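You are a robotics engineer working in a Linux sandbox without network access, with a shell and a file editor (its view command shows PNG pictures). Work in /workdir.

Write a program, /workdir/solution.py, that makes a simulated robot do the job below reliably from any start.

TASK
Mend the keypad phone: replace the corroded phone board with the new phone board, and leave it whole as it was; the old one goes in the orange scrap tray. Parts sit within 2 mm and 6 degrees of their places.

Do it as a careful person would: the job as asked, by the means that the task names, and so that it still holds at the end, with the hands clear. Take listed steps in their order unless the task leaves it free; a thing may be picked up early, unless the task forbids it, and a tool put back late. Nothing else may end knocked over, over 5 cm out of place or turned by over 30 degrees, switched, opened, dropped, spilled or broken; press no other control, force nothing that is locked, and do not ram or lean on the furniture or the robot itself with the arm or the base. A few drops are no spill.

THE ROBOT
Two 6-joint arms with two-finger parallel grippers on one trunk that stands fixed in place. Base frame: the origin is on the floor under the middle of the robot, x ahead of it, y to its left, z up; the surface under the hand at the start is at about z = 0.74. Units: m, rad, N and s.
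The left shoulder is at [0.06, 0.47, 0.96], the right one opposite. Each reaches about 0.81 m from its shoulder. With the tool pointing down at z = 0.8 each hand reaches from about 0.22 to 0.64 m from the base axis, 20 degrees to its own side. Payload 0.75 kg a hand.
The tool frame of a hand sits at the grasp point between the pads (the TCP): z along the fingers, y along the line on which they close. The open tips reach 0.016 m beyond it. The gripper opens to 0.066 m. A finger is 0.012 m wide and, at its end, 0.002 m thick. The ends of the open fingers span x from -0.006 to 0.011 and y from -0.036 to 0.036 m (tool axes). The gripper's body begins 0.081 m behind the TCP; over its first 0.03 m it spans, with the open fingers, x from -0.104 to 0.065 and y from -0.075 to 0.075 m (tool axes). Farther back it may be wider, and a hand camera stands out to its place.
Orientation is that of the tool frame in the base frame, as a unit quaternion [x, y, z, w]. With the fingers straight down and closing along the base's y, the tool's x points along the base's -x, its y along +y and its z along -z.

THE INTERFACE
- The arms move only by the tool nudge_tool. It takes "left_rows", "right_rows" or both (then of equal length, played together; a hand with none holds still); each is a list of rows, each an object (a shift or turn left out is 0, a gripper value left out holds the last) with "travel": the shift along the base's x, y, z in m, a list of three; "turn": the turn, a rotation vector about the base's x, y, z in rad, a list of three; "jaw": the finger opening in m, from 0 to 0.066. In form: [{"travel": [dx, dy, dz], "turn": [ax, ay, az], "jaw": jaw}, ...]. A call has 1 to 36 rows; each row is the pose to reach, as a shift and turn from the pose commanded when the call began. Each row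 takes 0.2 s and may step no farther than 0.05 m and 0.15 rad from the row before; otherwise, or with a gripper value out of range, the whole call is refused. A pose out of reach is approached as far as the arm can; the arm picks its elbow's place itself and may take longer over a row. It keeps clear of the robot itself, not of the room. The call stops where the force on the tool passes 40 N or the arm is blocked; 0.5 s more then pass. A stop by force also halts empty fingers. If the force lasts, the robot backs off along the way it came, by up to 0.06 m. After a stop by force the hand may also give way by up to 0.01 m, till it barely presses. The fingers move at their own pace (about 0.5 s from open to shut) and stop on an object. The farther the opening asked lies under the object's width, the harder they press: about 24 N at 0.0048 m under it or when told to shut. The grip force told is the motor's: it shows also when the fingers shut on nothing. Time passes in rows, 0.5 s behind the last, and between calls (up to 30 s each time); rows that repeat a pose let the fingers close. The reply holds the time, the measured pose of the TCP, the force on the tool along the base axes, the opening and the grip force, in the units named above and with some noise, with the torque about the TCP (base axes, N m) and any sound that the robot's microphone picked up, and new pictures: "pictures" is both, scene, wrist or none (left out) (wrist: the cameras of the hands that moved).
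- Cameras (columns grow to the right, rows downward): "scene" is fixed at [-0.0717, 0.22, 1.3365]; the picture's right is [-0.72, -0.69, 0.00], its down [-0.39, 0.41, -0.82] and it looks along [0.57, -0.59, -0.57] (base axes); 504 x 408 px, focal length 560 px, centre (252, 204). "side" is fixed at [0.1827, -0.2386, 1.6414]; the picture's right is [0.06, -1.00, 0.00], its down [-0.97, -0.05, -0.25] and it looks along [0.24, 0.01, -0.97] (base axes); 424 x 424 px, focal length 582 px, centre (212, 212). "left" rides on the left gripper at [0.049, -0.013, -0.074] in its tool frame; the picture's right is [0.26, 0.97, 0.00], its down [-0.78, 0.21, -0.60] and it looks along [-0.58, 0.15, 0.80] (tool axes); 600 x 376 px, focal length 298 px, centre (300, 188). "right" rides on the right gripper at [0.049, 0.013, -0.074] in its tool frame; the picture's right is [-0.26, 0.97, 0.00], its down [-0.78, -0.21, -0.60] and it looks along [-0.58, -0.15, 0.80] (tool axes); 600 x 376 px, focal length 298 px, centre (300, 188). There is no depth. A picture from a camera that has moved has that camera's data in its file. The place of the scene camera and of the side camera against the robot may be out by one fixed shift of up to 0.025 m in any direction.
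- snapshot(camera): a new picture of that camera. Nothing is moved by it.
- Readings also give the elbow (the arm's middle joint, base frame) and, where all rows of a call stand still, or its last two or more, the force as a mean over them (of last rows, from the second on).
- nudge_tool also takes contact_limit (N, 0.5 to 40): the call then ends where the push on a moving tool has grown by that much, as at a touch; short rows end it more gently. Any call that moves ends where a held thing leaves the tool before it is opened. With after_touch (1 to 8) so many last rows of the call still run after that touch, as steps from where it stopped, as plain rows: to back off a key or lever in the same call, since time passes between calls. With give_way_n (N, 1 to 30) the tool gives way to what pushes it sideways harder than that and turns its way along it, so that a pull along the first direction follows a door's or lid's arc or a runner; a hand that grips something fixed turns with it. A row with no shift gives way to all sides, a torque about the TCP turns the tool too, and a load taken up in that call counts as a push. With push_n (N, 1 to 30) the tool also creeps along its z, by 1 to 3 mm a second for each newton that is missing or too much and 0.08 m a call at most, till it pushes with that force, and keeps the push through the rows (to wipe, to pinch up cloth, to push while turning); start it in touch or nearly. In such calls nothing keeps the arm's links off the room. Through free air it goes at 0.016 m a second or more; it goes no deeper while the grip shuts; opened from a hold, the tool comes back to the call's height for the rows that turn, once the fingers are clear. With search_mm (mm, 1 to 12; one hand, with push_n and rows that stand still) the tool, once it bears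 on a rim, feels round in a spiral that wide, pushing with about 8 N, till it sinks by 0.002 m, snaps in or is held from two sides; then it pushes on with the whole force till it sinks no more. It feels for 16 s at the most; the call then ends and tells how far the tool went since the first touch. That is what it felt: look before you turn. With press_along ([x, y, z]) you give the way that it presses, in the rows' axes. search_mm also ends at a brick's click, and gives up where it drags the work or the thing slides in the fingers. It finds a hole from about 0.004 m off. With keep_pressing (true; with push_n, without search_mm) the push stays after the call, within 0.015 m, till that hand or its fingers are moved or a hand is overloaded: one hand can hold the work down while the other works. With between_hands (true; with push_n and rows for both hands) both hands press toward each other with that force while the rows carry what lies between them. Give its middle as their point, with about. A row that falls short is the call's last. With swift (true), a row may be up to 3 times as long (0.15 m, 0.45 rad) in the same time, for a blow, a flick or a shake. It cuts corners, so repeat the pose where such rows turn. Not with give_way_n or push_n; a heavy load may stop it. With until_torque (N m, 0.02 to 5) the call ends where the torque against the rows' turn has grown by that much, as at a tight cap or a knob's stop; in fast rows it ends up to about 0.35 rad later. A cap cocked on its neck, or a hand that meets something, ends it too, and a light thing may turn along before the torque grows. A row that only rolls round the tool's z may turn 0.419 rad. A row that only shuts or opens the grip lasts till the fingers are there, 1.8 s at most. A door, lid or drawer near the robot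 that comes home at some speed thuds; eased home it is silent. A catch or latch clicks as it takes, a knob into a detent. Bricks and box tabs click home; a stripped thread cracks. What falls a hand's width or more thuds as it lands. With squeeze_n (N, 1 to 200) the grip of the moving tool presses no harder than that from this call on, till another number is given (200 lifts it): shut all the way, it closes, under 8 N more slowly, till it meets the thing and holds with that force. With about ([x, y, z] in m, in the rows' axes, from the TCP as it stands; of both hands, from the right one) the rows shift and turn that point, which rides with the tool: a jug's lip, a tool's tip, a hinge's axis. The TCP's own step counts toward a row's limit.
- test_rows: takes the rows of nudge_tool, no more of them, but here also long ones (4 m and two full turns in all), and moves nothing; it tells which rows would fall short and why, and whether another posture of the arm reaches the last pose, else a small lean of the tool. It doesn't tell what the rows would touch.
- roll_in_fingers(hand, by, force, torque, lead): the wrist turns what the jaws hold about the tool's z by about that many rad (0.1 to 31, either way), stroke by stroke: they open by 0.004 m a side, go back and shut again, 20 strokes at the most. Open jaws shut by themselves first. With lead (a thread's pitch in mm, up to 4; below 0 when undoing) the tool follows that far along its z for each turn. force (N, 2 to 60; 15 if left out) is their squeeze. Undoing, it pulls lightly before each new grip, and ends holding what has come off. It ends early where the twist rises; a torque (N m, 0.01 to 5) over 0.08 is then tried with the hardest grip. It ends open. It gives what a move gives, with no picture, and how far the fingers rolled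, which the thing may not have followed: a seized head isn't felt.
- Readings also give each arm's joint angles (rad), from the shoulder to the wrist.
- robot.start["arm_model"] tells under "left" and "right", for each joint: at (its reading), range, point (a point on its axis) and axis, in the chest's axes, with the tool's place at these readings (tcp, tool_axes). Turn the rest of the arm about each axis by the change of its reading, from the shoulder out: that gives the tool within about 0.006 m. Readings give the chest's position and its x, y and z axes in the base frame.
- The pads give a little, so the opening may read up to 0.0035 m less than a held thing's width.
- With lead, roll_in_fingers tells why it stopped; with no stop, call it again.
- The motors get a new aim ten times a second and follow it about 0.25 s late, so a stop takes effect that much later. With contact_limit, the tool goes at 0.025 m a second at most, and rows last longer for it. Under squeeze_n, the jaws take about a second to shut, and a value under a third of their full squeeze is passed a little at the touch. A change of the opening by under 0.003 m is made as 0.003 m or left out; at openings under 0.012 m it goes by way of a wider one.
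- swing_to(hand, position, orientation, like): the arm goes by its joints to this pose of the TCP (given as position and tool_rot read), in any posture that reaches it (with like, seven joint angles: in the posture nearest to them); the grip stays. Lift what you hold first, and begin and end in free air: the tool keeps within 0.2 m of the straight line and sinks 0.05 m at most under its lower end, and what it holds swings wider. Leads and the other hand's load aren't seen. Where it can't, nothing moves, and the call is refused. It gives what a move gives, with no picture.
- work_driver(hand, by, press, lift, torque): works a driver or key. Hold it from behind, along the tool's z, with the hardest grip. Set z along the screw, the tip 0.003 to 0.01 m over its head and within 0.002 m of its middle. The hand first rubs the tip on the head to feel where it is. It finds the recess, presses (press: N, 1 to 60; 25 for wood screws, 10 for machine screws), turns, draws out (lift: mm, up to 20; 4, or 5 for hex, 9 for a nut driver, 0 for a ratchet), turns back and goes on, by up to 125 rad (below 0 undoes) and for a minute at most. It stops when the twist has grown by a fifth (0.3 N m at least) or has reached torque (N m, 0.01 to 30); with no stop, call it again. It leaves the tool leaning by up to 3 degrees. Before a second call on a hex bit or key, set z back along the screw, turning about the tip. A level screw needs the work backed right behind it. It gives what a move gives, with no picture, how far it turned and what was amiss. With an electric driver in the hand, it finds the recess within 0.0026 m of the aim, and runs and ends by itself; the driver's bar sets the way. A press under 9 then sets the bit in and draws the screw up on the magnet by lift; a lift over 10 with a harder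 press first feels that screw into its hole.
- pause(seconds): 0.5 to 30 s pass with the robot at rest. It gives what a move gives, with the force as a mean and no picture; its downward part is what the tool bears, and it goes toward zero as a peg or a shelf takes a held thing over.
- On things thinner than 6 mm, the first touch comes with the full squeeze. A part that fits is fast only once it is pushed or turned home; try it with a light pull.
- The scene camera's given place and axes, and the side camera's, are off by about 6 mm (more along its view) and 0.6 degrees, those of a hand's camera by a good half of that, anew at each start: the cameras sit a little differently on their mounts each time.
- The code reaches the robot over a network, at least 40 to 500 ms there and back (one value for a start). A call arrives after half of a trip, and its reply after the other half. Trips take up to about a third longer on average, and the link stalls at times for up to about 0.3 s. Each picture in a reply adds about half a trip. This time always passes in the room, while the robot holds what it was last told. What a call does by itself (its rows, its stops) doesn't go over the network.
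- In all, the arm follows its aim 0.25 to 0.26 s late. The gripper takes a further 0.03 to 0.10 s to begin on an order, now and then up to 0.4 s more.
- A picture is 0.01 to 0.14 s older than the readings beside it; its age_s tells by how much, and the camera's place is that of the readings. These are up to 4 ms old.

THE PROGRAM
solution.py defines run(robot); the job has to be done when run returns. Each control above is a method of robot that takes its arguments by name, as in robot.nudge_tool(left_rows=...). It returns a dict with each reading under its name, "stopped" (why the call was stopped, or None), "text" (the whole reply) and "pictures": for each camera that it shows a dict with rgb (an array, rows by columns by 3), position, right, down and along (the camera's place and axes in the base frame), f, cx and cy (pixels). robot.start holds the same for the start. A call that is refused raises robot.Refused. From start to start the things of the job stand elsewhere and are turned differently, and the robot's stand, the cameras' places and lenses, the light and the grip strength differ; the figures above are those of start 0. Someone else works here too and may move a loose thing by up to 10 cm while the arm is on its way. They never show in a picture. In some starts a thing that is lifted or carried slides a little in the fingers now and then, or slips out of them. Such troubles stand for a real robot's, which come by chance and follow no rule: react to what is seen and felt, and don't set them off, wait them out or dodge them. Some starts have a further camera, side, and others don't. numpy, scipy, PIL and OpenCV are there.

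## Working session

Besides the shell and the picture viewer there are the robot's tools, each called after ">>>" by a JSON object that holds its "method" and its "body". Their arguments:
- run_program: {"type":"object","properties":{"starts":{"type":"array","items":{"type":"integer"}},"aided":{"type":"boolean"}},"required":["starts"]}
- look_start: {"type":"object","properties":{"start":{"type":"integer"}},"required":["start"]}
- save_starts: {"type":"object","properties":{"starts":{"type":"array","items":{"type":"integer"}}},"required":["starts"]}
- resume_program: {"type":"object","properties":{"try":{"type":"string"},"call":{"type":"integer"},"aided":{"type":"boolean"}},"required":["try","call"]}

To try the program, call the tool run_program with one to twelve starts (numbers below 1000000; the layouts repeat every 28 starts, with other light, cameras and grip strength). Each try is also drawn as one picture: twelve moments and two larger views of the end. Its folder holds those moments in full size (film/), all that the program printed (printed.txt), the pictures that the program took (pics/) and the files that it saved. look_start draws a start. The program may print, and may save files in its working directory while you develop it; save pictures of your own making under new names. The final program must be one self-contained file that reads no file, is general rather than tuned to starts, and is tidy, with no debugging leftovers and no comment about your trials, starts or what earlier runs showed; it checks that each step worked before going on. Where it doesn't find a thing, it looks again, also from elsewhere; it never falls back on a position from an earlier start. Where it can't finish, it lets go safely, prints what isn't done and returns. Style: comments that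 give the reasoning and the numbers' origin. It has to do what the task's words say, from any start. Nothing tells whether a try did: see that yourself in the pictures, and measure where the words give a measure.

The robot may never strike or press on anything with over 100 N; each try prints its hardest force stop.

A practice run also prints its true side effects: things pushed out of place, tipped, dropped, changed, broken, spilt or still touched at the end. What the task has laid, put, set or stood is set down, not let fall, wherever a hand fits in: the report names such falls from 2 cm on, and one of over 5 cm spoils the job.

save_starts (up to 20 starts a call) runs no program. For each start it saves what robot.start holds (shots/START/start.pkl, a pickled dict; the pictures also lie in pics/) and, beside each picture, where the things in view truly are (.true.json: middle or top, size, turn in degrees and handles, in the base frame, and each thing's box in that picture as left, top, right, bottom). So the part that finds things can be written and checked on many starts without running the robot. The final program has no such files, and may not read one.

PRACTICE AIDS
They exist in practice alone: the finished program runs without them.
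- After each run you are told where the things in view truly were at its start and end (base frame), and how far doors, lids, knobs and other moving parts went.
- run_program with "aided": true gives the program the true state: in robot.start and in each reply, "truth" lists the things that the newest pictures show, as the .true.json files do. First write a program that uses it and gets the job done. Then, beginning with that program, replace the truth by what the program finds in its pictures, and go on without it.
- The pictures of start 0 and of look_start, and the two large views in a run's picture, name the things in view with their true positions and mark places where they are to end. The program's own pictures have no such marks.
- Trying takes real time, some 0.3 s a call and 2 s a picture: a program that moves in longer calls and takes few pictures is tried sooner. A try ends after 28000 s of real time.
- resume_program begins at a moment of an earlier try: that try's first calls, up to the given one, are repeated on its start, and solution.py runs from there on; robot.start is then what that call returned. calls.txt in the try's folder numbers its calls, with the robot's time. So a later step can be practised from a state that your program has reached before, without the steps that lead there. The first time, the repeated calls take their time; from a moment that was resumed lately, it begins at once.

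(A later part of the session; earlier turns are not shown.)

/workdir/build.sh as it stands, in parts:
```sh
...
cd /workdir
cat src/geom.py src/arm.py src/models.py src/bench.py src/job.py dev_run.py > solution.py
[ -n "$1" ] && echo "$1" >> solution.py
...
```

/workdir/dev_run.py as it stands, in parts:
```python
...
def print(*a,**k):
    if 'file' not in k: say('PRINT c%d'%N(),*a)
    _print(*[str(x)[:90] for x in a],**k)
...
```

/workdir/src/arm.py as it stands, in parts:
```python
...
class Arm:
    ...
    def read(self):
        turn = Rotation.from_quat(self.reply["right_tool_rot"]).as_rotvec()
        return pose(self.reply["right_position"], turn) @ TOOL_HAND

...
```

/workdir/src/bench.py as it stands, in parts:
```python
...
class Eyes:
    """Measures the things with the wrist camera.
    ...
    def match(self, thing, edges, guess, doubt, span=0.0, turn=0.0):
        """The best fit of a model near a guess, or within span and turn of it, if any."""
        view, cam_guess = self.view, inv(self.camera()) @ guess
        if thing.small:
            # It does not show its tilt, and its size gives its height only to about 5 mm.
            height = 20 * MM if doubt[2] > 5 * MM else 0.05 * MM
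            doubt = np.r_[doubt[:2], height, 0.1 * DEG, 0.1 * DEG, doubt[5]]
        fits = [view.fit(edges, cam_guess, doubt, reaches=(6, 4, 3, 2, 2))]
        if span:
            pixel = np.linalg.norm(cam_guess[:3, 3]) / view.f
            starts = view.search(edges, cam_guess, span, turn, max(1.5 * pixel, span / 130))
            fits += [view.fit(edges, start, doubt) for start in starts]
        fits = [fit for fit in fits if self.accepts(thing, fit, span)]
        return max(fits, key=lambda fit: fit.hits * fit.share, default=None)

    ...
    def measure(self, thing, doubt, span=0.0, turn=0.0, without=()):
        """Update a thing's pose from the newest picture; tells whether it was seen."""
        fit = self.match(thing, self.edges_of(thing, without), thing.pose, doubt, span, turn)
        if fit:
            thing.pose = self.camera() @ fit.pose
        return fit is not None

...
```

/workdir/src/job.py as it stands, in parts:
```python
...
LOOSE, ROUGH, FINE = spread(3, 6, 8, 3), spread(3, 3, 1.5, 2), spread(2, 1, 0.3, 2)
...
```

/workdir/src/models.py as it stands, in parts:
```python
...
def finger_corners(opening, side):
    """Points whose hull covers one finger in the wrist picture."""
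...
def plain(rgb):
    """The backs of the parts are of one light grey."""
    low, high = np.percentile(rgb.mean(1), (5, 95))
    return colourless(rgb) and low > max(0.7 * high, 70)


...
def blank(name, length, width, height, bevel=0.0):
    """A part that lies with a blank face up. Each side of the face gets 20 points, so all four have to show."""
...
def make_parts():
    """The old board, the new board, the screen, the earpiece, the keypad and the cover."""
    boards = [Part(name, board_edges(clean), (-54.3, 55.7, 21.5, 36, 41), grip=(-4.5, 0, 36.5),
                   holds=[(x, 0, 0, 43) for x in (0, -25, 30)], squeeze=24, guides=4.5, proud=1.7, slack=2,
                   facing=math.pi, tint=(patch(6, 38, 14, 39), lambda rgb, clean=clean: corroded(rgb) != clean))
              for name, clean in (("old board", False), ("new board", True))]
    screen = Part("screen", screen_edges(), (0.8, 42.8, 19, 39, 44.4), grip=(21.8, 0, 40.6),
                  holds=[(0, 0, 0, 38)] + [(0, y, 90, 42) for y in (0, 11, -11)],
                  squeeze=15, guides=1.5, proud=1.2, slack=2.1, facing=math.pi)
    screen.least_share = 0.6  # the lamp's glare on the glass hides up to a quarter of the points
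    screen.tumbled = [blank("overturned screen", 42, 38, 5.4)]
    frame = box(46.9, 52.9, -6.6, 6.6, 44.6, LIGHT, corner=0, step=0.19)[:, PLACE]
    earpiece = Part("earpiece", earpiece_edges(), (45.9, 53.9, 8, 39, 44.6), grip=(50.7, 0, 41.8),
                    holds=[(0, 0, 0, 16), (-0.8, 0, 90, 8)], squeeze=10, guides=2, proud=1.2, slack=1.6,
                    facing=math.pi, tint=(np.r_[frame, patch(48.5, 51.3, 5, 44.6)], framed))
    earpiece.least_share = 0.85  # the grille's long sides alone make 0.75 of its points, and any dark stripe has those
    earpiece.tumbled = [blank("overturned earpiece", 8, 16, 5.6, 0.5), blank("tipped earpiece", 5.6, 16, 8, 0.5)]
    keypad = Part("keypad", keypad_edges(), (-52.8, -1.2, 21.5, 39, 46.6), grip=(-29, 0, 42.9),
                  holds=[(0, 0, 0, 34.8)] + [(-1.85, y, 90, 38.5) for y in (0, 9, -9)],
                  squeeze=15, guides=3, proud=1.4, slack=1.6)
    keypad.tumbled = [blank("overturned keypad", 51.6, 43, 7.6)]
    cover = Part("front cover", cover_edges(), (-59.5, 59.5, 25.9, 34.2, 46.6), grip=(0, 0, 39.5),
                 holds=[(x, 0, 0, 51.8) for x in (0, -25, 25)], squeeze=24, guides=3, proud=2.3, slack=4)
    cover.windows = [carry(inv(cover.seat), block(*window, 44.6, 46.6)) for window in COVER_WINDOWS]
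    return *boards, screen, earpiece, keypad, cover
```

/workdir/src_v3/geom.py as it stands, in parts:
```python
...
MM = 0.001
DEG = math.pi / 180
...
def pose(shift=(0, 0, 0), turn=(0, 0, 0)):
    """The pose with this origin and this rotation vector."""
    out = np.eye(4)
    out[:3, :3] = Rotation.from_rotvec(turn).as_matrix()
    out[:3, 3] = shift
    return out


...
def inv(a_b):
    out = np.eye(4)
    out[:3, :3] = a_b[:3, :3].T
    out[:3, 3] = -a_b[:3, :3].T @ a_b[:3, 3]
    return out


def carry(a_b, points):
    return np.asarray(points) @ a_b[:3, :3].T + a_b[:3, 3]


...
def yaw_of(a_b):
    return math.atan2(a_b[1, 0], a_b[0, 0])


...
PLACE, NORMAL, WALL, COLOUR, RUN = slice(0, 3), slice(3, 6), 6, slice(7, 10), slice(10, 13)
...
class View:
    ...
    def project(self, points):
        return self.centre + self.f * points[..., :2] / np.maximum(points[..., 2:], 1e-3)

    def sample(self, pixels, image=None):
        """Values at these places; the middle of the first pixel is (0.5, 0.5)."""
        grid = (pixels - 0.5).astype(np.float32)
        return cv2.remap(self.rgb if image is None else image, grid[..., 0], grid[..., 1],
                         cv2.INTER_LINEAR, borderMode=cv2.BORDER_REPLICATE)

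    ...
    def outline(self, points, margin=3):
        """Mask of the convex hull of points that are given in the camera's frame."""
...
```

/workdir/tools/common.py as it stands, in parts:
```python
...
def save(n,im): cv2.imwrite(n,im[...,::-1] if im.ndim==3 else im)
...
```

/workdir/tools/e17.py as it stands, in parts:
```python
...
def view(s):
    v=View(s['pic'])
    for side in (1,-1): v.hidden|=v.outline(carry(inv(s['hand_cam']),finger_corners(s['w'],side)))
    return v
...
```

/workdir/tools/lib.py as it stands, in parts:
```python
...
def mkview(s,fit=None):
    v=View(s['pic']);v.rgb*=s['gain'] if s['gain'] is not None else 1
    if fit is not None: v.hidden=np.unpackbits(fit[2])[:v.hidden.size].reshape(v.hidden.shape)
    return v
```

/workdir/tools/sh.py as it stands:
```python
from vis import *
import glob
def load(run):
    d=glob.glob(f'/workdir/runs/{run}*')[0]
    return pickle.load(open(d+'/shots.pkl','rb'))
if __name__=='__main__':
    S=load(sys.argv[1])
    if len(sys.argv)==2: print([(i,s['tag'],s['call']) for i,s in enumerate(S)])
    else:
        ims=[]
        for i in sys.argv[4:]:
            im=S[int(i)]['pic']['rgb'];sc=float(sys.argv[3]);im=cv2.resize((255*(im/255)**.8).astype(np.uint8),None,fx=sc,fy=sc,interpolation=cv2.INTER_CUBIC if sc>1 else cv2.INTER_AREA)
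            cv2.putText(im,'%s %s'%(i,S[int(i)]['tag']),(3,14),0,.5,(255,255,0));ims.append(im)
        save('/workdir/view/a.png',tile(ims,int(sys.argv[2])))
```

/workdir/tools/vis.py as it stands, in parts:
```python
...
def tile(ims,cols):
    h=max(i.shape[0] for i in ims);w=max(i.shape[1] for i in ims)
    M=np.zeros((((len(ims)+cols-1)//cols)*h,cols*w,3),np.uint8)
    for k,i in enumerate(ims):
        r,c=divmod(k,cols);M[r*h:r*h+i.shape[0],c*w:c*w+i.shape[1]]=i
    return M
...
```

View /workdir/view/a.png

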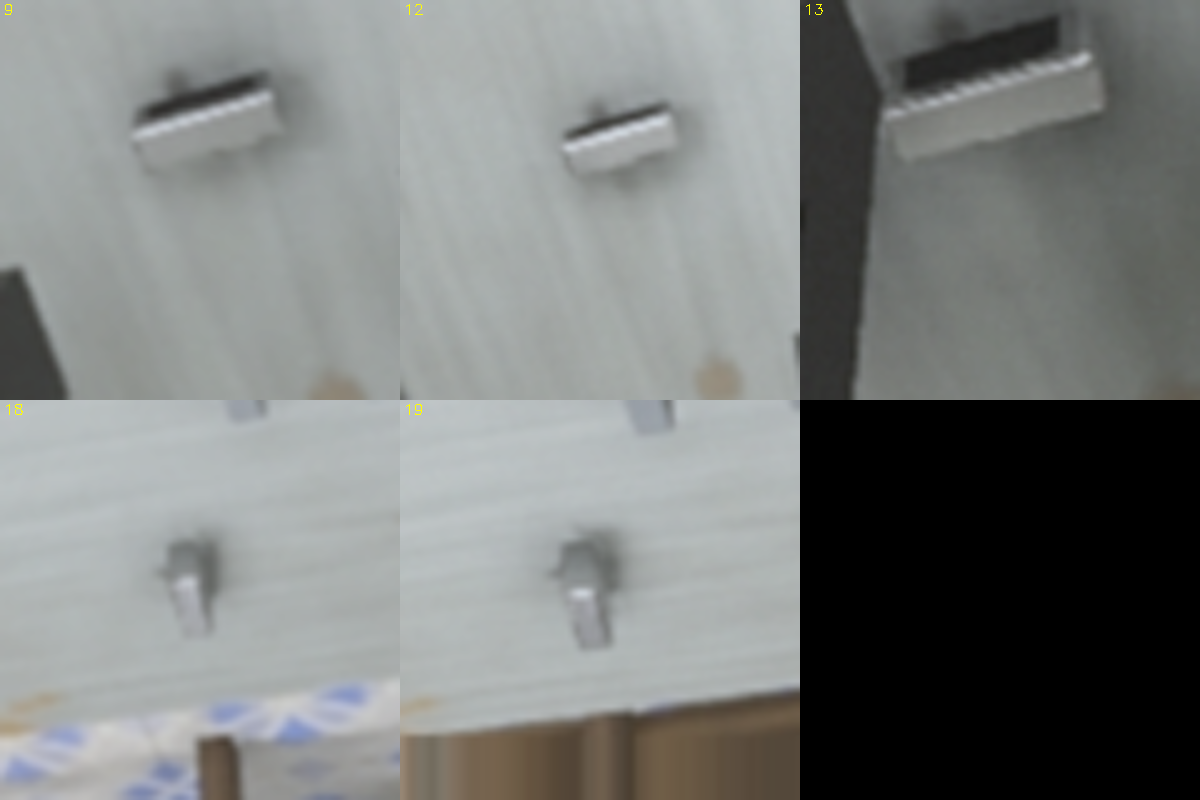

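```bash
cd /workdir/tools && cat lib.py; ls; python3 - <<'E'
from lib import *
for r in ('024_start14','025_start8'):
    S=load(r);print(r,len(S))
    for i,s in enumerate(S):
        if i>12 and i<75: print(i,s['call'],s['tag'][:24],(s['hand'][:3,3]*1e3).round(),'%.0f'%(yaw_of(s['hand'])/DEG),end=' | ' if i%2 else '\n')
E
```

```text
from sh import *
exec(''.join(open('/workdir/src/%s.py'%n).read() for n in ('geom','arm','models','bench','job')))
def mkview(s,fit=None):
    v=View(s['pic']);v.rgb*=s['gain'] if s['gain'] is not None else 1
    if fit is not None: v.hidden=np.unpackbits(fit[2])[:v.hidden.size].reshape(v.hidden.shape)
    return v
common.py
cr.py
e1.py
e10.py
e11.py
e12.py
e13.py
e14.py
e15.py
e16.py
e17.py
e18.py
e19.py
e2.py
e20.py
e21.py
e22.py
e23.py
e24.py
e25.py
e26.py
e27.py
e3.py
e30.py
e31.py
e32.py
e4.py
e5.py
e6.py
e7.py
e8.py
e9.py
earz.py
kf.py
kf2.py
lay.py
lib.py
mont.py
o.sh
ov.py
picks.py
reach.py
ring.py
s.sh
sh.py
t1.py
t2.py
t3.py
t4.py
vis.py
zear.py
zoom.py
024_start14 64
13 58 look<visit<lay_aside [ 369. -349.  798.] -1 | 14 68 look<lay_aside<remove [ 378. -349.  765.] -1
15 75 look<visit<locate [ 492. -242.  809.] 179 | 16 77 look<sight<pick [ 497. -243.  790.] 179
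17 90 look<sight<close_on [ 496. -242.  782.] 179 | 18 94 look<pick<remove [ 497. -242.  788.] 179
19 102 look<visit<locate [ 371. -270.  809.] 179 | 20 105 look<seek<visit [ 372. -270.  872.] 179
21 108 look<visit<locate [ 363. -155.  809.] -169 | 22 111 look<seek<visit [ 364. -156.  870.] -170
23 113 look<seek<visit [ 417. -217.  871.] -169 | 24 116 look<visit<locate [ 436. -144.  808.] -172
25 118 look<sight<pick [ 443. -138.  763.] -172 | 26 123 look<visit<locate [ 444. -138.  808.] -172
27 126 look<seek<visit [ 444. -138.  871.] -172 | 28 129 look<visit<locate [ 432. -142.  810.] -172
29 132 look<seek<visit [ 431. -143.  870.] -172 | 30 135 look<visit<locate [ 444. -138.  811.] -173
31 138 look<seek<visit [ 442. -139.  866.] -173 | 32 141 look<visit<locate [ 436. -139.  809.] -173
33 144 look<seek<visit [ 435. -139.  871.] -173 | 34 149 look<visit<locate [ 445. -139.  810.] -173
35 151 look<sight<pick [ 436. -142.  763.] -173 | 36 156 look<visit<locate [ 434. -141.  809.] -173
37 159 look<seek<visit [ 434. -141.  869.] -173 | 38 162 look<visit<locate [ 432. -141.  812.] -173
39 165 look<seek<visit [ 433. -141.  871.] -173 | 40 168 look<visit<locate [ 433. -140.  810.] -174
41 171 look<seek<visit [ 433. -139.  870.] -174 | 42 174 look<visit<locate [ 432. -141.  809.] -174
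43 177 look<seek<visit [ 433. -141.  870.] -174 | 44 182 look<visit<locate [ 435. -141.  810.] -174
45 185 look<seek<visit [ 436. -140.  870.] -174 | 46 188 look<visit<locate [ 443. -140.  810.] -173
47 190 look<sight<pick [ 434. -141.  763.] -174 | 48 195 look<visit<locate [ 435. -141.  811.] -173
49 198 look<seek<visit [ 436. -141.  871.] -173 | 50 201 look<visit<locate [ 449. -141.  809.] -173
51 204 look<seek<visit [ 448. -142.  868.] -173 | 52 207 look<visit<locate [ 435. -141.  809.] -174
53 210 look<seek<visit [ 435. -141.  869.] -174 | 54 213 look<visit<locate [ 433. -141.  811.] -174
55 216 look<seek<visit [ 433. -141.  870.] -174 | 56 221 look<visit<locate [ 432. -141.  808.] -174
57 224 look<seek<visit [ 432. -141.  870.] -174 | 58 227 look<visit<locate [ 440. -138.  810.] -174
59 230 look<seek<visit [ 440. -138.  870.] -174 | 60 233 look<visit<locate [ 441. -141.  809.] -174
61 236 look<seek<visit [ 441. -141.  870.] -173 | 62 239 look<visit<locate [ 432. -142.  809.] -174
63 242 look<seek<visit [ 432. -142.  869.] -174 | 025_start8 108
13 75 look<visit<locate [ 383. -326.  809.] -0 | 14 78 look<seek<visit [ 384. -326.  871.] -0
15 81 look<visit<locate [ 400. -306.  811.] 0 | 16 83 look<sight<pick [ 401. -306.  760.] -0
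17 88 look<visit<locate [ 400. -305.  809.] 1 | 18 90 look<sight<pick [ 400. -306.  760.] -1
19 106 look<sight<close_on [ 403. -311.  751.] -0 | 20 120 look<sight<close_on [ 402. -312.  751.] -1
21 124 look<pick<remove [ 401. -313.  756.] -1 | 22 127 look<visit<lay_aside [ 377. -347.  797.] 1
23 137 look<lay_aside<remove [ 377. -352.  765.] -0 | 24 144 look<visit<locate [ 493. -241.  810.] 180
25 146 look<sight<pick [ 498. -242.  791.] 180 | 26 159 look<sight<close_on [ 496. -242.  782.] -180
27 163 look<pick<remove [ 497. -243.  790.] -180 | 28 175 look<lay_aside<remove [ 333. -282.  752.] 180
29 179 look<visit<locate [ 467. -242.  812.] 180 | 30 181 look<sight<pick [ 465. -244.  790.] 180
31 197 look<sight<close_on [ 467. -243.  780.] 179 | 32 211 look<sight<close_on [ 465. -241.  780.] 179
33 225 look<sight<close_on [ 466. -242.  781.] 180 | 34 229 look<pick<remove [ 465. -242.  787.] 180
35 238 look<visit<locate [ 456. -330.  811.] 179 | 36 241 look<seek<visit [ 455. -330.  869.] 179
37 243 look<seek<visit [ 495. -401.  870.] 179 | 38 245 look<seek<visit [ 496. -259.  870.] 180
39 247 look<seek<visit [ 557. -334.  870.] 179 | 40 249 look<seek<visit [ 396. -330.  869.] 179
41 251 look<seek<visit [ 556. -422.  870.] 179 | 42 253 look<seek<visit [ 557. -239.  871.] 180
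43 255 look<seek<visit [ 405. -420.  869.] 179 | 44 257 look<seek<visit [ 408. -239.  871.] 179
45 259 look<seek<visit [ 458. -331.  871.] 179 | 46 261 look<seek<visit [ 497. -402.  870.] 179
47 263 look<seek<visit [ 496. -258.  870.] 180 | 48 265 look<seek<visit [ 558. -335.  870.] 179
49 267 look<seek<visit [ 396. -329.  869.] 179 | 50 269 look<seek<visit [ 555. -422.  870.] 179
51 271 look<seek<visit [ 556. -239.  870.] 180 | 52 273 look<seek<visit [ 406. -420.  869.] 179
53 275 look<seek<visit [ 408. -239.  870.] 179 | 54 280 look<visit<locate [ 457. -331.  811.] 179
55 283 look<seek<visit [ 456. -331.  869.] 179 | 56 285 look<seek<visit [ 496. -403.  870.] 179
57 287 look<seek<visit [ 497. -261.  870.] 180 | 58 289 look<seek<visit [ 558. -334.  871.] 179
59 291 look<seek<visit [ 396. -330.  869.] 180 | 60 293 look<seek<visit [ 556. -423.  871.] 179
61 295 look<seek<visit [ 557. -240.  870.] 179 | 62 297 look<seek<visit [ 406. -422.  868.] 179
63 299 look<seek<visit [ 408. -240.  871.] 179 | 64 301 look<seek<visit [ 457. -332.  871.] 179
65 303 look<seek<visit [ 497. -403.  871.] 179 | 66 309 look<visit<locate [ 407. -216.  809.] 1
67 312 look<seek<visit [ 406. -216.  869.] 1 | 68 314 look<seek<visit [ 364. -146.  870.] 1
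69 316 look<seek<visit [ 368. -289.  870.] 1 | 70 318 look<seek<visit [ 307. -216.  870.] 1
71 320 look<seek<visit [ 468. -215.  870.] 1 | 72 322 look<seek<visit [ 305. -129.  868.] 1
73 324 look<seek<visit [ 309. -306.  870.] 1 | 74 327 look<visit<locate [ 446. -241.  811.] -0
```

```bash
cd /workdir/tools && python3 - <<'E'
from lib import *
S=load('024_start14');T=load('025_start8')
ims=[]
for s,i in ((S,20),(S,23),(S,27),(S,19),(T,36),(T,38)):
    v=mkview(s[i]);im=(255*(v.rgb.clip(0,255)/255)**.8).astype(np.uint8);im=cv2.resize(im,None,fx=1.25,fy=1.25,interpolation=cv2.INTER_CUBIC)
    cv2.putText(im,str(i),(3,14),0,.5,(255,255,0));ims.append(im)
save('/workdir/view/a.png',tile(ims,2))
E
```

```text
(no output)
```

View /workdir/view/a.png

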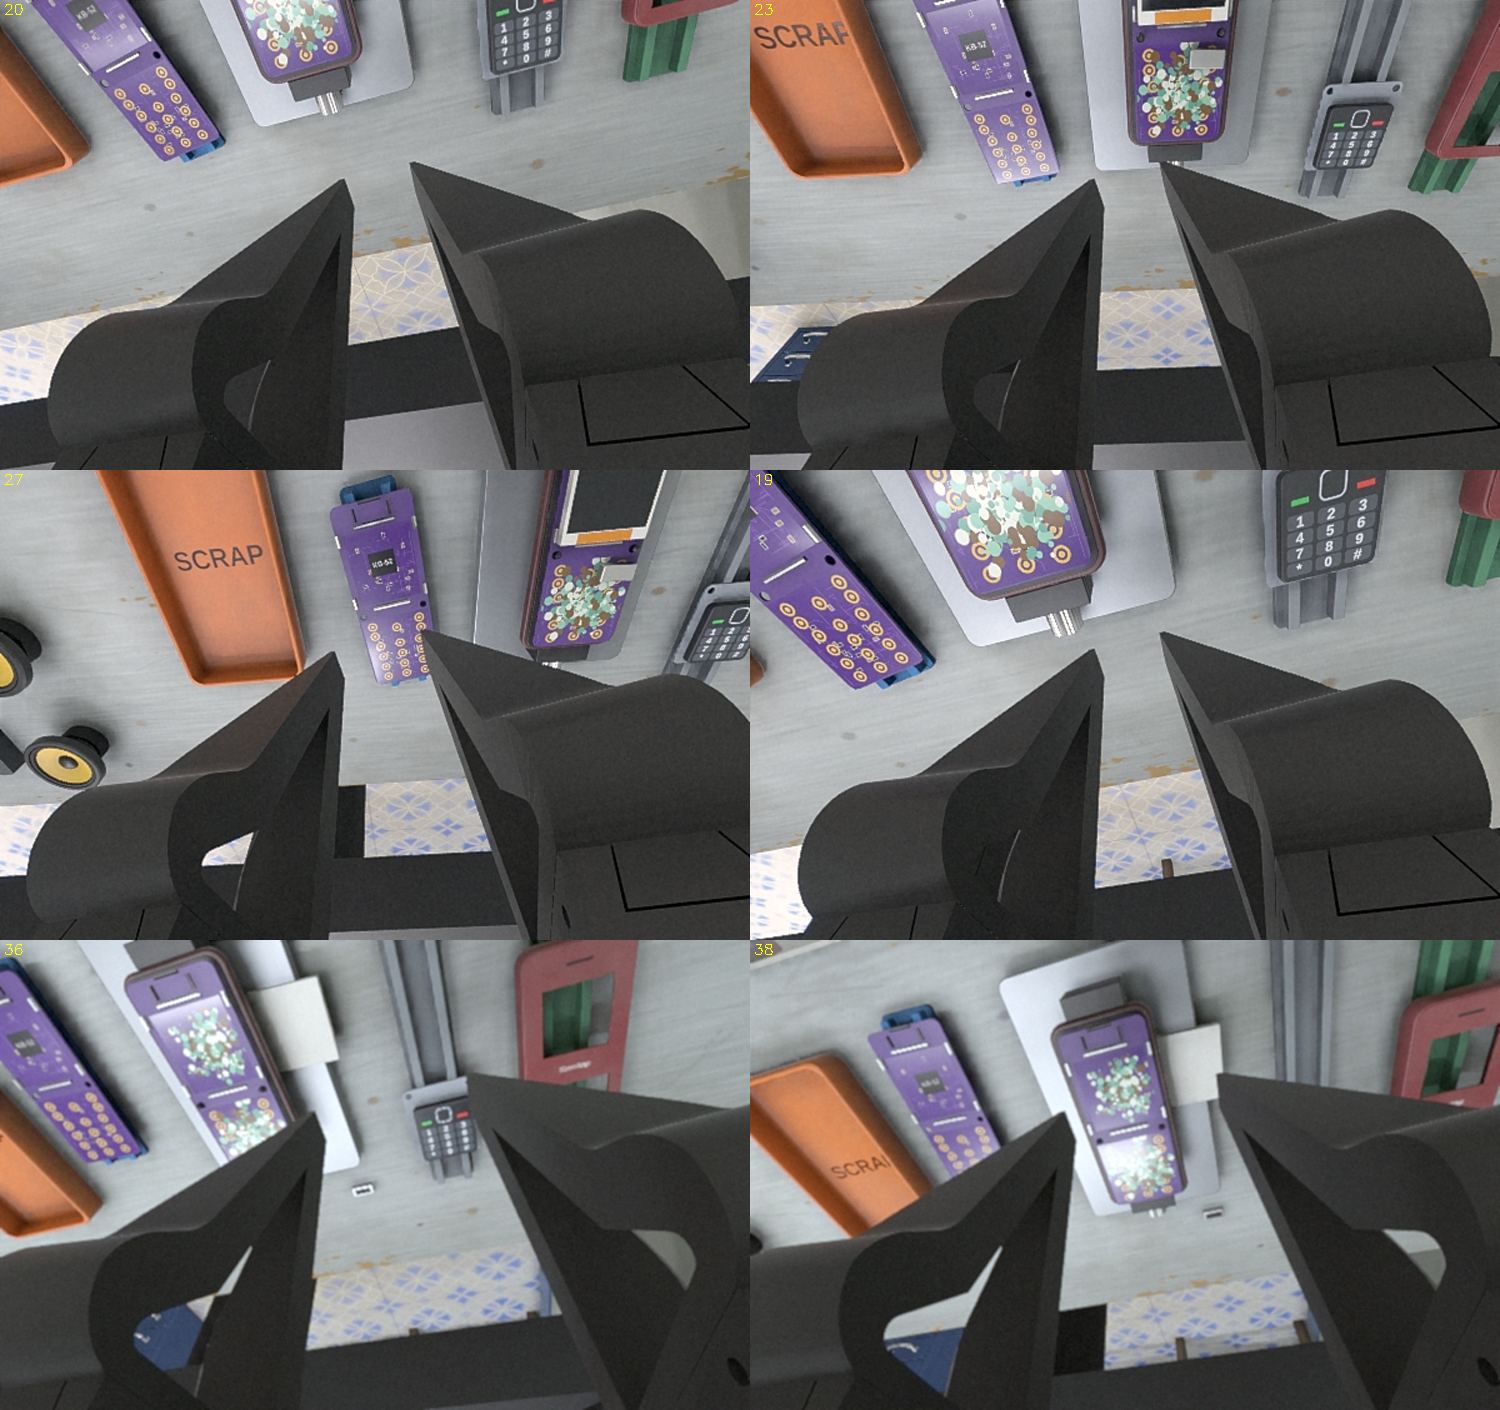

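```bash
cd /workdir/tools && cat > off.py <<'E'
"offline Eyes on a stored shot"
from lib import *
class Off(Eyes):
    def __init__(s,shot):
        s.s=shot;s.hand_cam=shot['hand_cam'];s.view=v=mkview(shot);s.held=None
        for side in (1,-1): v.hidden|=v.outline(carry(inv(s.hand_cam),finger_corners(shot['w'],side)))
        s.all=[]
    def camera(s): return s.s['hand']@s.hand_cam
    def accepts(s,th,f,sp):
        r=Eyes.accepts(s,th,f,sp);s.all.append((th,f,r));return r
def table_of(run):
    import glob,pickle
    f=sorted(glob.glob('/workdir/runs/%s*/cp*.pkl'%run))
    return pickle.load(open(f[0],'rb'))['st']['table'] if f else 0.74
def draw(e,fits,sc=1.5):
    v=e.view;im=cv2.resize((255*(v.rgb.clip(0,255)/255)**.8).astype(np.uint8),None,fx=sc,fy=sc,interpolation=cv2.INTER_CUBIC)
    for th,f,r in fits:
        for p in v.project(carry(f.pose,th.edges[:,PLACE])): cv2.circle(im,(int(p[0]*sc),int(p[1]*sc)),1,(0,255,0) if r else (255,0,255),-1)
    return im
E
cat > t5.py <<'E'
from off import *
import time
parts=make_parts();ear=parts[3];scr=parts[2]
cases=[('024_start14',23,ear,(425,-255)),('024_start14',27,ear,(425,-255)),('024_start14',20,ear,(425,-255)),('029',12,ear,(285,-322)),('029',9,ear,(285,-322)),('025_start8',36,scr,(455,-290)),('025_start8',38,scr,(455,-290))]
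ims=[]
for run,i,part,xy in cases:
    e=Off(load(run)[i]);tab=table_of(run if run!='029' else '024_start13');t=time.time()
    for form in [part,*part.tumbled]:
        for level in (0,12,39):
            form.pose=pose((xy[0]*MM+.02,xy[1]*MM+.02,tab+level*MM-form.bottom));n=len(e.all)
            ok=e.measure(form,LOOSE,0.12,math.pi)
            th,f,r=max(e.all[n:],key=lambda a:(a[2],a[1].hits*a[1].share));T=e.camera()@f.pose
            print(run,i,form.name,level,ok,f.hits,'%.2f'%f.share,(T[:3,3]*1e3-(0,0,tab*1e3)).round(),'%.0f'%(yaw_of(T)/DEG)) if ok or f.share>.7 else 0
    print('  %.1fs'%(time.time()-t))
    ims.append(draw(e,[a for a in e.all if a[1].share>.7],1.2))
save('/workdir/view/a.png',tile(ims,2))
E
python3 t5.py
```

```text
024_start14 23 earpiece 0 False 43 0.90 [ 450. -236.   50.] -1
024_start14 23 earpiece 12 False 43 0.90 [ 450. -236.   51.] -1
024_start14 23 earpiece 39 False 47 0.98 [ 440. -152.   45.] -178
024_start14 23 overturned earpiece 0 False 74 0.93 [ 406. -353.   -1.] 0
024_start14 23 overturned earpiece 12 False 74 0.93 [ 409. -347.    9.] 0
024_start14 23 overturned earpiece 39 False 59 0.74 [ 448. -238.   45.] -1
024_start14 23 tipped earpiece 0 True 71 0.89 [ 443. -138.    7.] 13
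024_start14 23 tipped earpiece 12 True 75 0.94 [ 443. -139.    9.] 11
024_start14 23 tipped earpiece 39 False 75 0.96 [ 378. -332.   49.] 180
  1.7s
024_start14 27 earpiece 0 False 43 0.90 [ 439. -137.    6.] -178
024_start14 27 earpiece 12 False 42 0.88 [ 442. -138.   19.] -176
024_start14 27 earpiece 39 True 48 1.00 [ 444. -140.   44.] 2
024_start14 27 overturned earpiece 0 False 69 0.86 [ 473. -135.    5.] -177
024_start14 27 overturned earpiece 12 False 71 0.89 [ 473. -135.    6.] -177
024_start14 27 overturned earpiece 39 False 68 0.85 [ 478. -139.   58.] -176
024_start14 27 tipped earpiece 0 False 78 0.97 [ 440. -139.    4.] 3
024_start14 27 tipped earpiece 12 False 78 0.97 [ 440. -139.    6.] -176
024_start14 27 tipped earpiece 39 False 66 0.82 [ 397. -318.   43.] -76
  1.4s
024_start14 20 earpiece 0 False 41 0.85 [ 358. -143.    2.] 2
024_start14 20 earpiece 12 False 43 0.90 [ 360. -150.   12.] -165
024_start14 20 earpiece 39 False 47 0.98 [ 435. -160.   43.] -176
024_start14 20 overturned earpiece 0 False 71 0.89 [ 439. -135.    5.] 4
024_start14 20 overturned earpiece 12 False 73 0.91 [ 438. -138.   11.] -176
024_start14 20 overturned earpiece 39 False 68 0.85 [ 375. -250.   37.] 179
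024_start14 20 tipped earpiece 0 False 59 0.74 [ 361. -235.  -15.] -65
024_start14 20 tipped earpiece 12 False 61 0.76 [ 362. -235.  -10.] 115
024_start14 20 tipped earpiece 39 False 61 0.76 [ 401. -158.   49.] 111
  1.5s
029 12 earpiece 39 False 37 0.77 [ 345. -317.   48.] -96
029 12 overturned earpiece 0 False 64 0.88 [ 372. -361.   11.] -83
029 12 overturned earpiece 12 False 59 0.80 [ 370. -359.   13.] 90
029 12 overturned earpiece 39 False 73 0.91 [ 369. -344.   45.] -96
029 12 tipped earpiece 0 False 63 0.79 [ 370. -357.   14.] -81
029 12 tipped earpiece 12 True 73 0.91 [ 289. -315.    6.] -100
029 12 tipped earpiece 39 True 76 0.95 [ 290. -311.   22.] -94
  1.6s
029 9 earpiece 0 False 42 0.88 [ 424. -349.    2.] -84
029 9 earpiece 12 False 37 0.77 [ 290. -309.    8.] 85
029 9 earpiece 39 False 34 0.71 [ 396. -327.   42.] -85
029 9 overturned earpiece 0 False 63 0.89 [ 399. -346.    8.] -90
029 9 overturned earpiece 12 False 79 0.99 [ 287. -314.    5.] 88
029 9 overturned earpiece 39 False 59 0.89 [ 402. -313.   36.] 91
029 9 tipped earpiece 0 True 76 0.95 [ 287. -312.   12.] -92
029 9 tipped earpiece 12 True 75 0.94 [ 288. -312.   13.] 88
029 9 tipped earpiece 39 True 76 0.95 [ 288. -311.   15.] 89
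  2.1s
025_start8 36 overturned screen 0 False 76 0.95 [ 458. -281.   13.] 178
025_start8 36 overturned screen 12 True 68 0.85 [ 459. -286.   14.] -1
025_start8 36 overturned screen 39 False 69 0.86 [ 464. -285.   40.] 87
  2.8s
025_start8 38 screen 39 False 69 0.84 [ 456. -156.   40.] -91
025_start8 38 overturned screen 0 True 59 0.87 [ 453. -290.    3.] 178
025_start8 38 overturned screen 12 False 69 0.99 [ 457. -283.   15.] -1
025_start8 38 overturned screen 39 False 69 0.86 [ 485. -243.   56.] -90
  2.8s
```

```bash
cd /workdir/tools && cat > t6.py <<'E'
from off import *
parts=make_parts();ear=parts[3];scr=parts[2]
def back(e,px,z):
    C=e.camera();d=C[:3,:3]@np.r_[(np.array(px)-e.view.centre)/e.view.f,1];return C[:3,3]+d*(z-C[2,3])/d[2]
ims=[]
for run,i,px,lev,k,yaw in [('024_start14',23,(457/1.25,59/1.25),39,0,0),('024_start14',27,(618/1.25,103/1.25),39,0,0),('029',12,(238/.8,55/.8),0,1,-90),('029',9,(235/.8,77/.8),0,1,-90),('029',13,(232/.8,123/.8),0,1,-90)]:
    e=Off(load(run)[i]);tab=table_of(run if run!='029' else '024_start13');form=ear.tumbled[k]
    P=back(e,px,tab+lev*MM+form.top-form.bottom);form.pose=pose(P-(0,0,form.top),(0,0,yaw*DEG))
    ok=e.measure(form,LOOSE,0.006,20*DEG)
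    th,f,r=max(e.all,key=lambda a:(a[2],a[1].hits*a[1].share));T=e.camera()@f.pose
    pts=e.view.project(carry(f.pose,form.tint[0]));rgb=e.view.sample(pts[None])[0]
    print(run,i,ok,f.hits,'%.2f'%f.share,(T[:3,3]*1e3-(0,0,tab*1e3)).round(),'%.0f'%(yaw_of(T)/DEG),plain(rgb),np.percentile(rgb.mean(1),(5,50,95)))
    im=draw(e,[(th,f,r)],8);c=e.view.project(f.pose[:3,3])*8
    ims.append(cv2.getRectSubPix(im,(480,400),tuple(map(float,c))))
save('/workdir/view/a.png',tile(ims,3))
E
python3 t6.py
```

```text
024_start14 23 True 75 0.94 [ 433. -252.   52.] -2 True [134.65 137.73 145.39]
024_start14 27 True 77 0.96 [ 431. -249.   49.] -3 True [146.95 149.65 152.38]
029 12 True 75 0.94 [ 289. -316.    2.] -92 True [143.51 152.34 194.82]
029 9 True 76 0.95 [ 287. -312.   12.] -92 True [128.66 134.01 180.61]
029 13 True 66 1.00 [ 287. -310.   10.] -91 True [102.47 110.91 132.  ]
```

```bash
cd /workdir && python3 - <<'E'
p='src/models.py';s=open(p).read()
s=s.replace('blank("overturned earpiece", 8, 16, 5.6, 0.5), blank("tipped earpiece", 5.6, 16, 8, 0.5)','blank("overturned earpiece", 8, 16, 5.6), blank("tipped earpiece", 5.6, 16, 8, 0.4)')
open(p,'w').write(s)
p='src/bench.py';s=open(p).read()
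s=s.replace("max(1.5 * pixel, span / 130))","max(1.5 * pixel, span / 130), 16 if thing.small and span > 0.05 else 4)")
open(p,'w').write(s)
E
cd tools; cat > t5.py <<'E'
from off import *
import time
parts=make_parts();ear=parts[3];scr=parts[2]
cases=[('024_start14',23,ear,(425,-255)),('024_start14',27,ear,(425,-255)),('024_start14',20,ear,(425,-255)),('029',12,ear,(285,-322)),('029',9,ear,(285,-322)),('029',19,ear,(285,-322)),('025_start8',36,ear,(355,-290)),('025_start8',38,ear,(355,-290))]
ims=[]
for run,i,part,xy in cases:
    e=Off(load(run)[i]);tab=table_of(run if run!='029' else '024_start13');t=time.time()
    for form in [part,*part.tumbled]:
        for level in (0,12,39):
            form.pose=pose((xy[0]*MM+.02,xy[1]*MM+.02,tab+level*MM-form.bottom));n=len(e.all)
            ok=e.measure(form,LOOSE,0.12,math.pi)
            for k,(th,f,r) in enumerate(e.all[n:]):
                T=e.camera()@f.pose
                if r: print(run,i,form.name,level,'rank',k,f.hits,'%.2f'%f.share,(T[:3,3]*1e3-(0,0,tab*1e3)).round(),'%.0f'%(yaw_of(T)/DEG))
    print('  %.1fs'%(time.time()-t))
    ims.append(draw(e,[a for a in e.all if a[2]],1.2))
save('/workdir/view/a.png',tile(ims,2))
E
python3 t5.py
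```

```text
024_start14 23 overturned earpiece 39 rank 1 77 0.96 [ 431. -254.   41.] -5
024_start14 23 tipped earpiece 0 rank 4 76 0.95 [ 443. -137.    4.] 12
024_start14 23 tipped earpiece 0 rank 8 70 0.88 [ 434. -136.   -0.] 2
024_start14 23 tipped earpiece 12 rank 3 77 0.96 [ 443. -138.    7.] 10
  3.4s
024_start14 27 earpiece 39 rank 3 48 1.00 [ 444. -140.   44.] 2
024_start14 27 overturned earpiece 0 rank 8 65 0.81 [ 363. -133.    3.] 81
024_start14 27 overturned earpiece 0 rank 14 67 0.84 [ 416. -273.   11.] -1
024_start14 27 overturned earpiece 12 rank 7 73 0.91 [ 420. -267.   20.] -2
024_start14 27 overturned earpiece 39 rank 7 76 0.95 [ 427. -254.   40.] 178
024_start14 27 tipped earpiece 0 rank 6 66 0.82 [ 391. -129.    2.] 89
  2.8s
024_start14 20 tipped earpiece 12 rank 15 69 0.86 [ 429. -157.    9.] -76
024_start14 20 tipped earpiece 39 rank 5 65 0.81 [ 364. -320.   61.] -87
  2.9s
029 12 overturned earpiece 0 rank 8 75 0.94 [ 357. -334.   -8.] 91
029 12 overturned earpiece 0 rank 11 67 0.84 [ 342. -336.  -12.] -89
029 12 overturned earpiece 12 rank 11 65 0.81 [ 190. -273.   25.] -41
029 12 tipped earpiece 0 rank 11 77 0.96 [ 340. -332.   -6.] -86
029 12 tipped earpiece 12 rank 1 77 0.96 [ 289. -316.    4.] -99
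029 12 tipped earpiece 12 rank 15 68 0.85 [ 340. -331.   -2.] -89
029 12 tipped earpiece 39 rank 1 76 0.95 [ 289. -312.   20.] -94
029 12 tipped earpiece 39 rank 10 64 0.80 [ 335. -316.   46.] -85
  2.5s
029 9 overturned earpiece 0 rank 12 37 0.88 [ 207. -243.    3.] -134
029 9 overturned earpiece 39 rank 10 60 0.87 [ 398. -321.   42.] 92
029 9 overturned earpiece 39 rank 14 64 0.80 [ 214. -253.   40.] -141
029 9 tipped earpiece 0 rank 3 74 0.93 [ 287. -312.   11.] 95
029 9 tipped earpiece 12 rank 1 74 0.93 [ 287. -314.    4.] 84
029 9 tipped earpiece 12 rank 10 72 0.90 [ 287. -312.   11.] -85
029 9 tipped earpiece 39 rank 1 76 0.95 [ 288. -312.   13.] -91
  3.6s
029 19 overturned earpiece 0 rank 2 67 0.84 [ 291. -322.    3.] -120
029 19 tipped earpiece 12 rank 3 76 0.95 [ 351. -338.   17.] 98
029 19 tipped earpiece 12 rank 4 77 0.96 [ 352. -357.   17.] -86
  2.7s
025_start8 36 earpiece 0 rank 3 48 1.00 [ 330. -282.    2.] -180
025_start8 36 earpiece 39 rank 12 41 0.85 [ 479. -311.   56.] 83
025_start8 36 overturned earpiece 12 rank 6 69 0.86 [ 346. -339.   15.] 95
025_start8 36 overturned earpiece 39 rank 8 72 0.90 [ 372. -350.   49.] -91
025_start8 36 tipped earpiece 0 rank 11 64 0.80 [ 404. -209.    7.] 2
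025_start8 36 tipped earpiece 12 rank 10 72 0.90 [ 409. -215.   17.] -178
025_start8 36 tipped earpiece 12 rank 15 65 0.81 [ 412. -238.   13.] -161
025_start8 36 tipped earpiece 12 rank 16 76 0.95 [ 412. -231.   15.] -180
025_start8 36 tipped earpiece 39 rank 12 64 0.80 [ 418. -228.   38.] 14
  2.5s
025_start8 38 earpiece 0 rank 2 48 1.00 [ 328. -283.    2.] -180
025_start8 38 earpiece 12 rank 1 48 1.00 [ 339. -282.   13.] 180
025_start8 38 earpiece 39 rank 1 44 0.92 [ 367. -281.   41.] 0
025_start8 38 overturned earpiece 0 rank 13 68 0.85 [ 377. -222.    2.] -53
  2.4s
```

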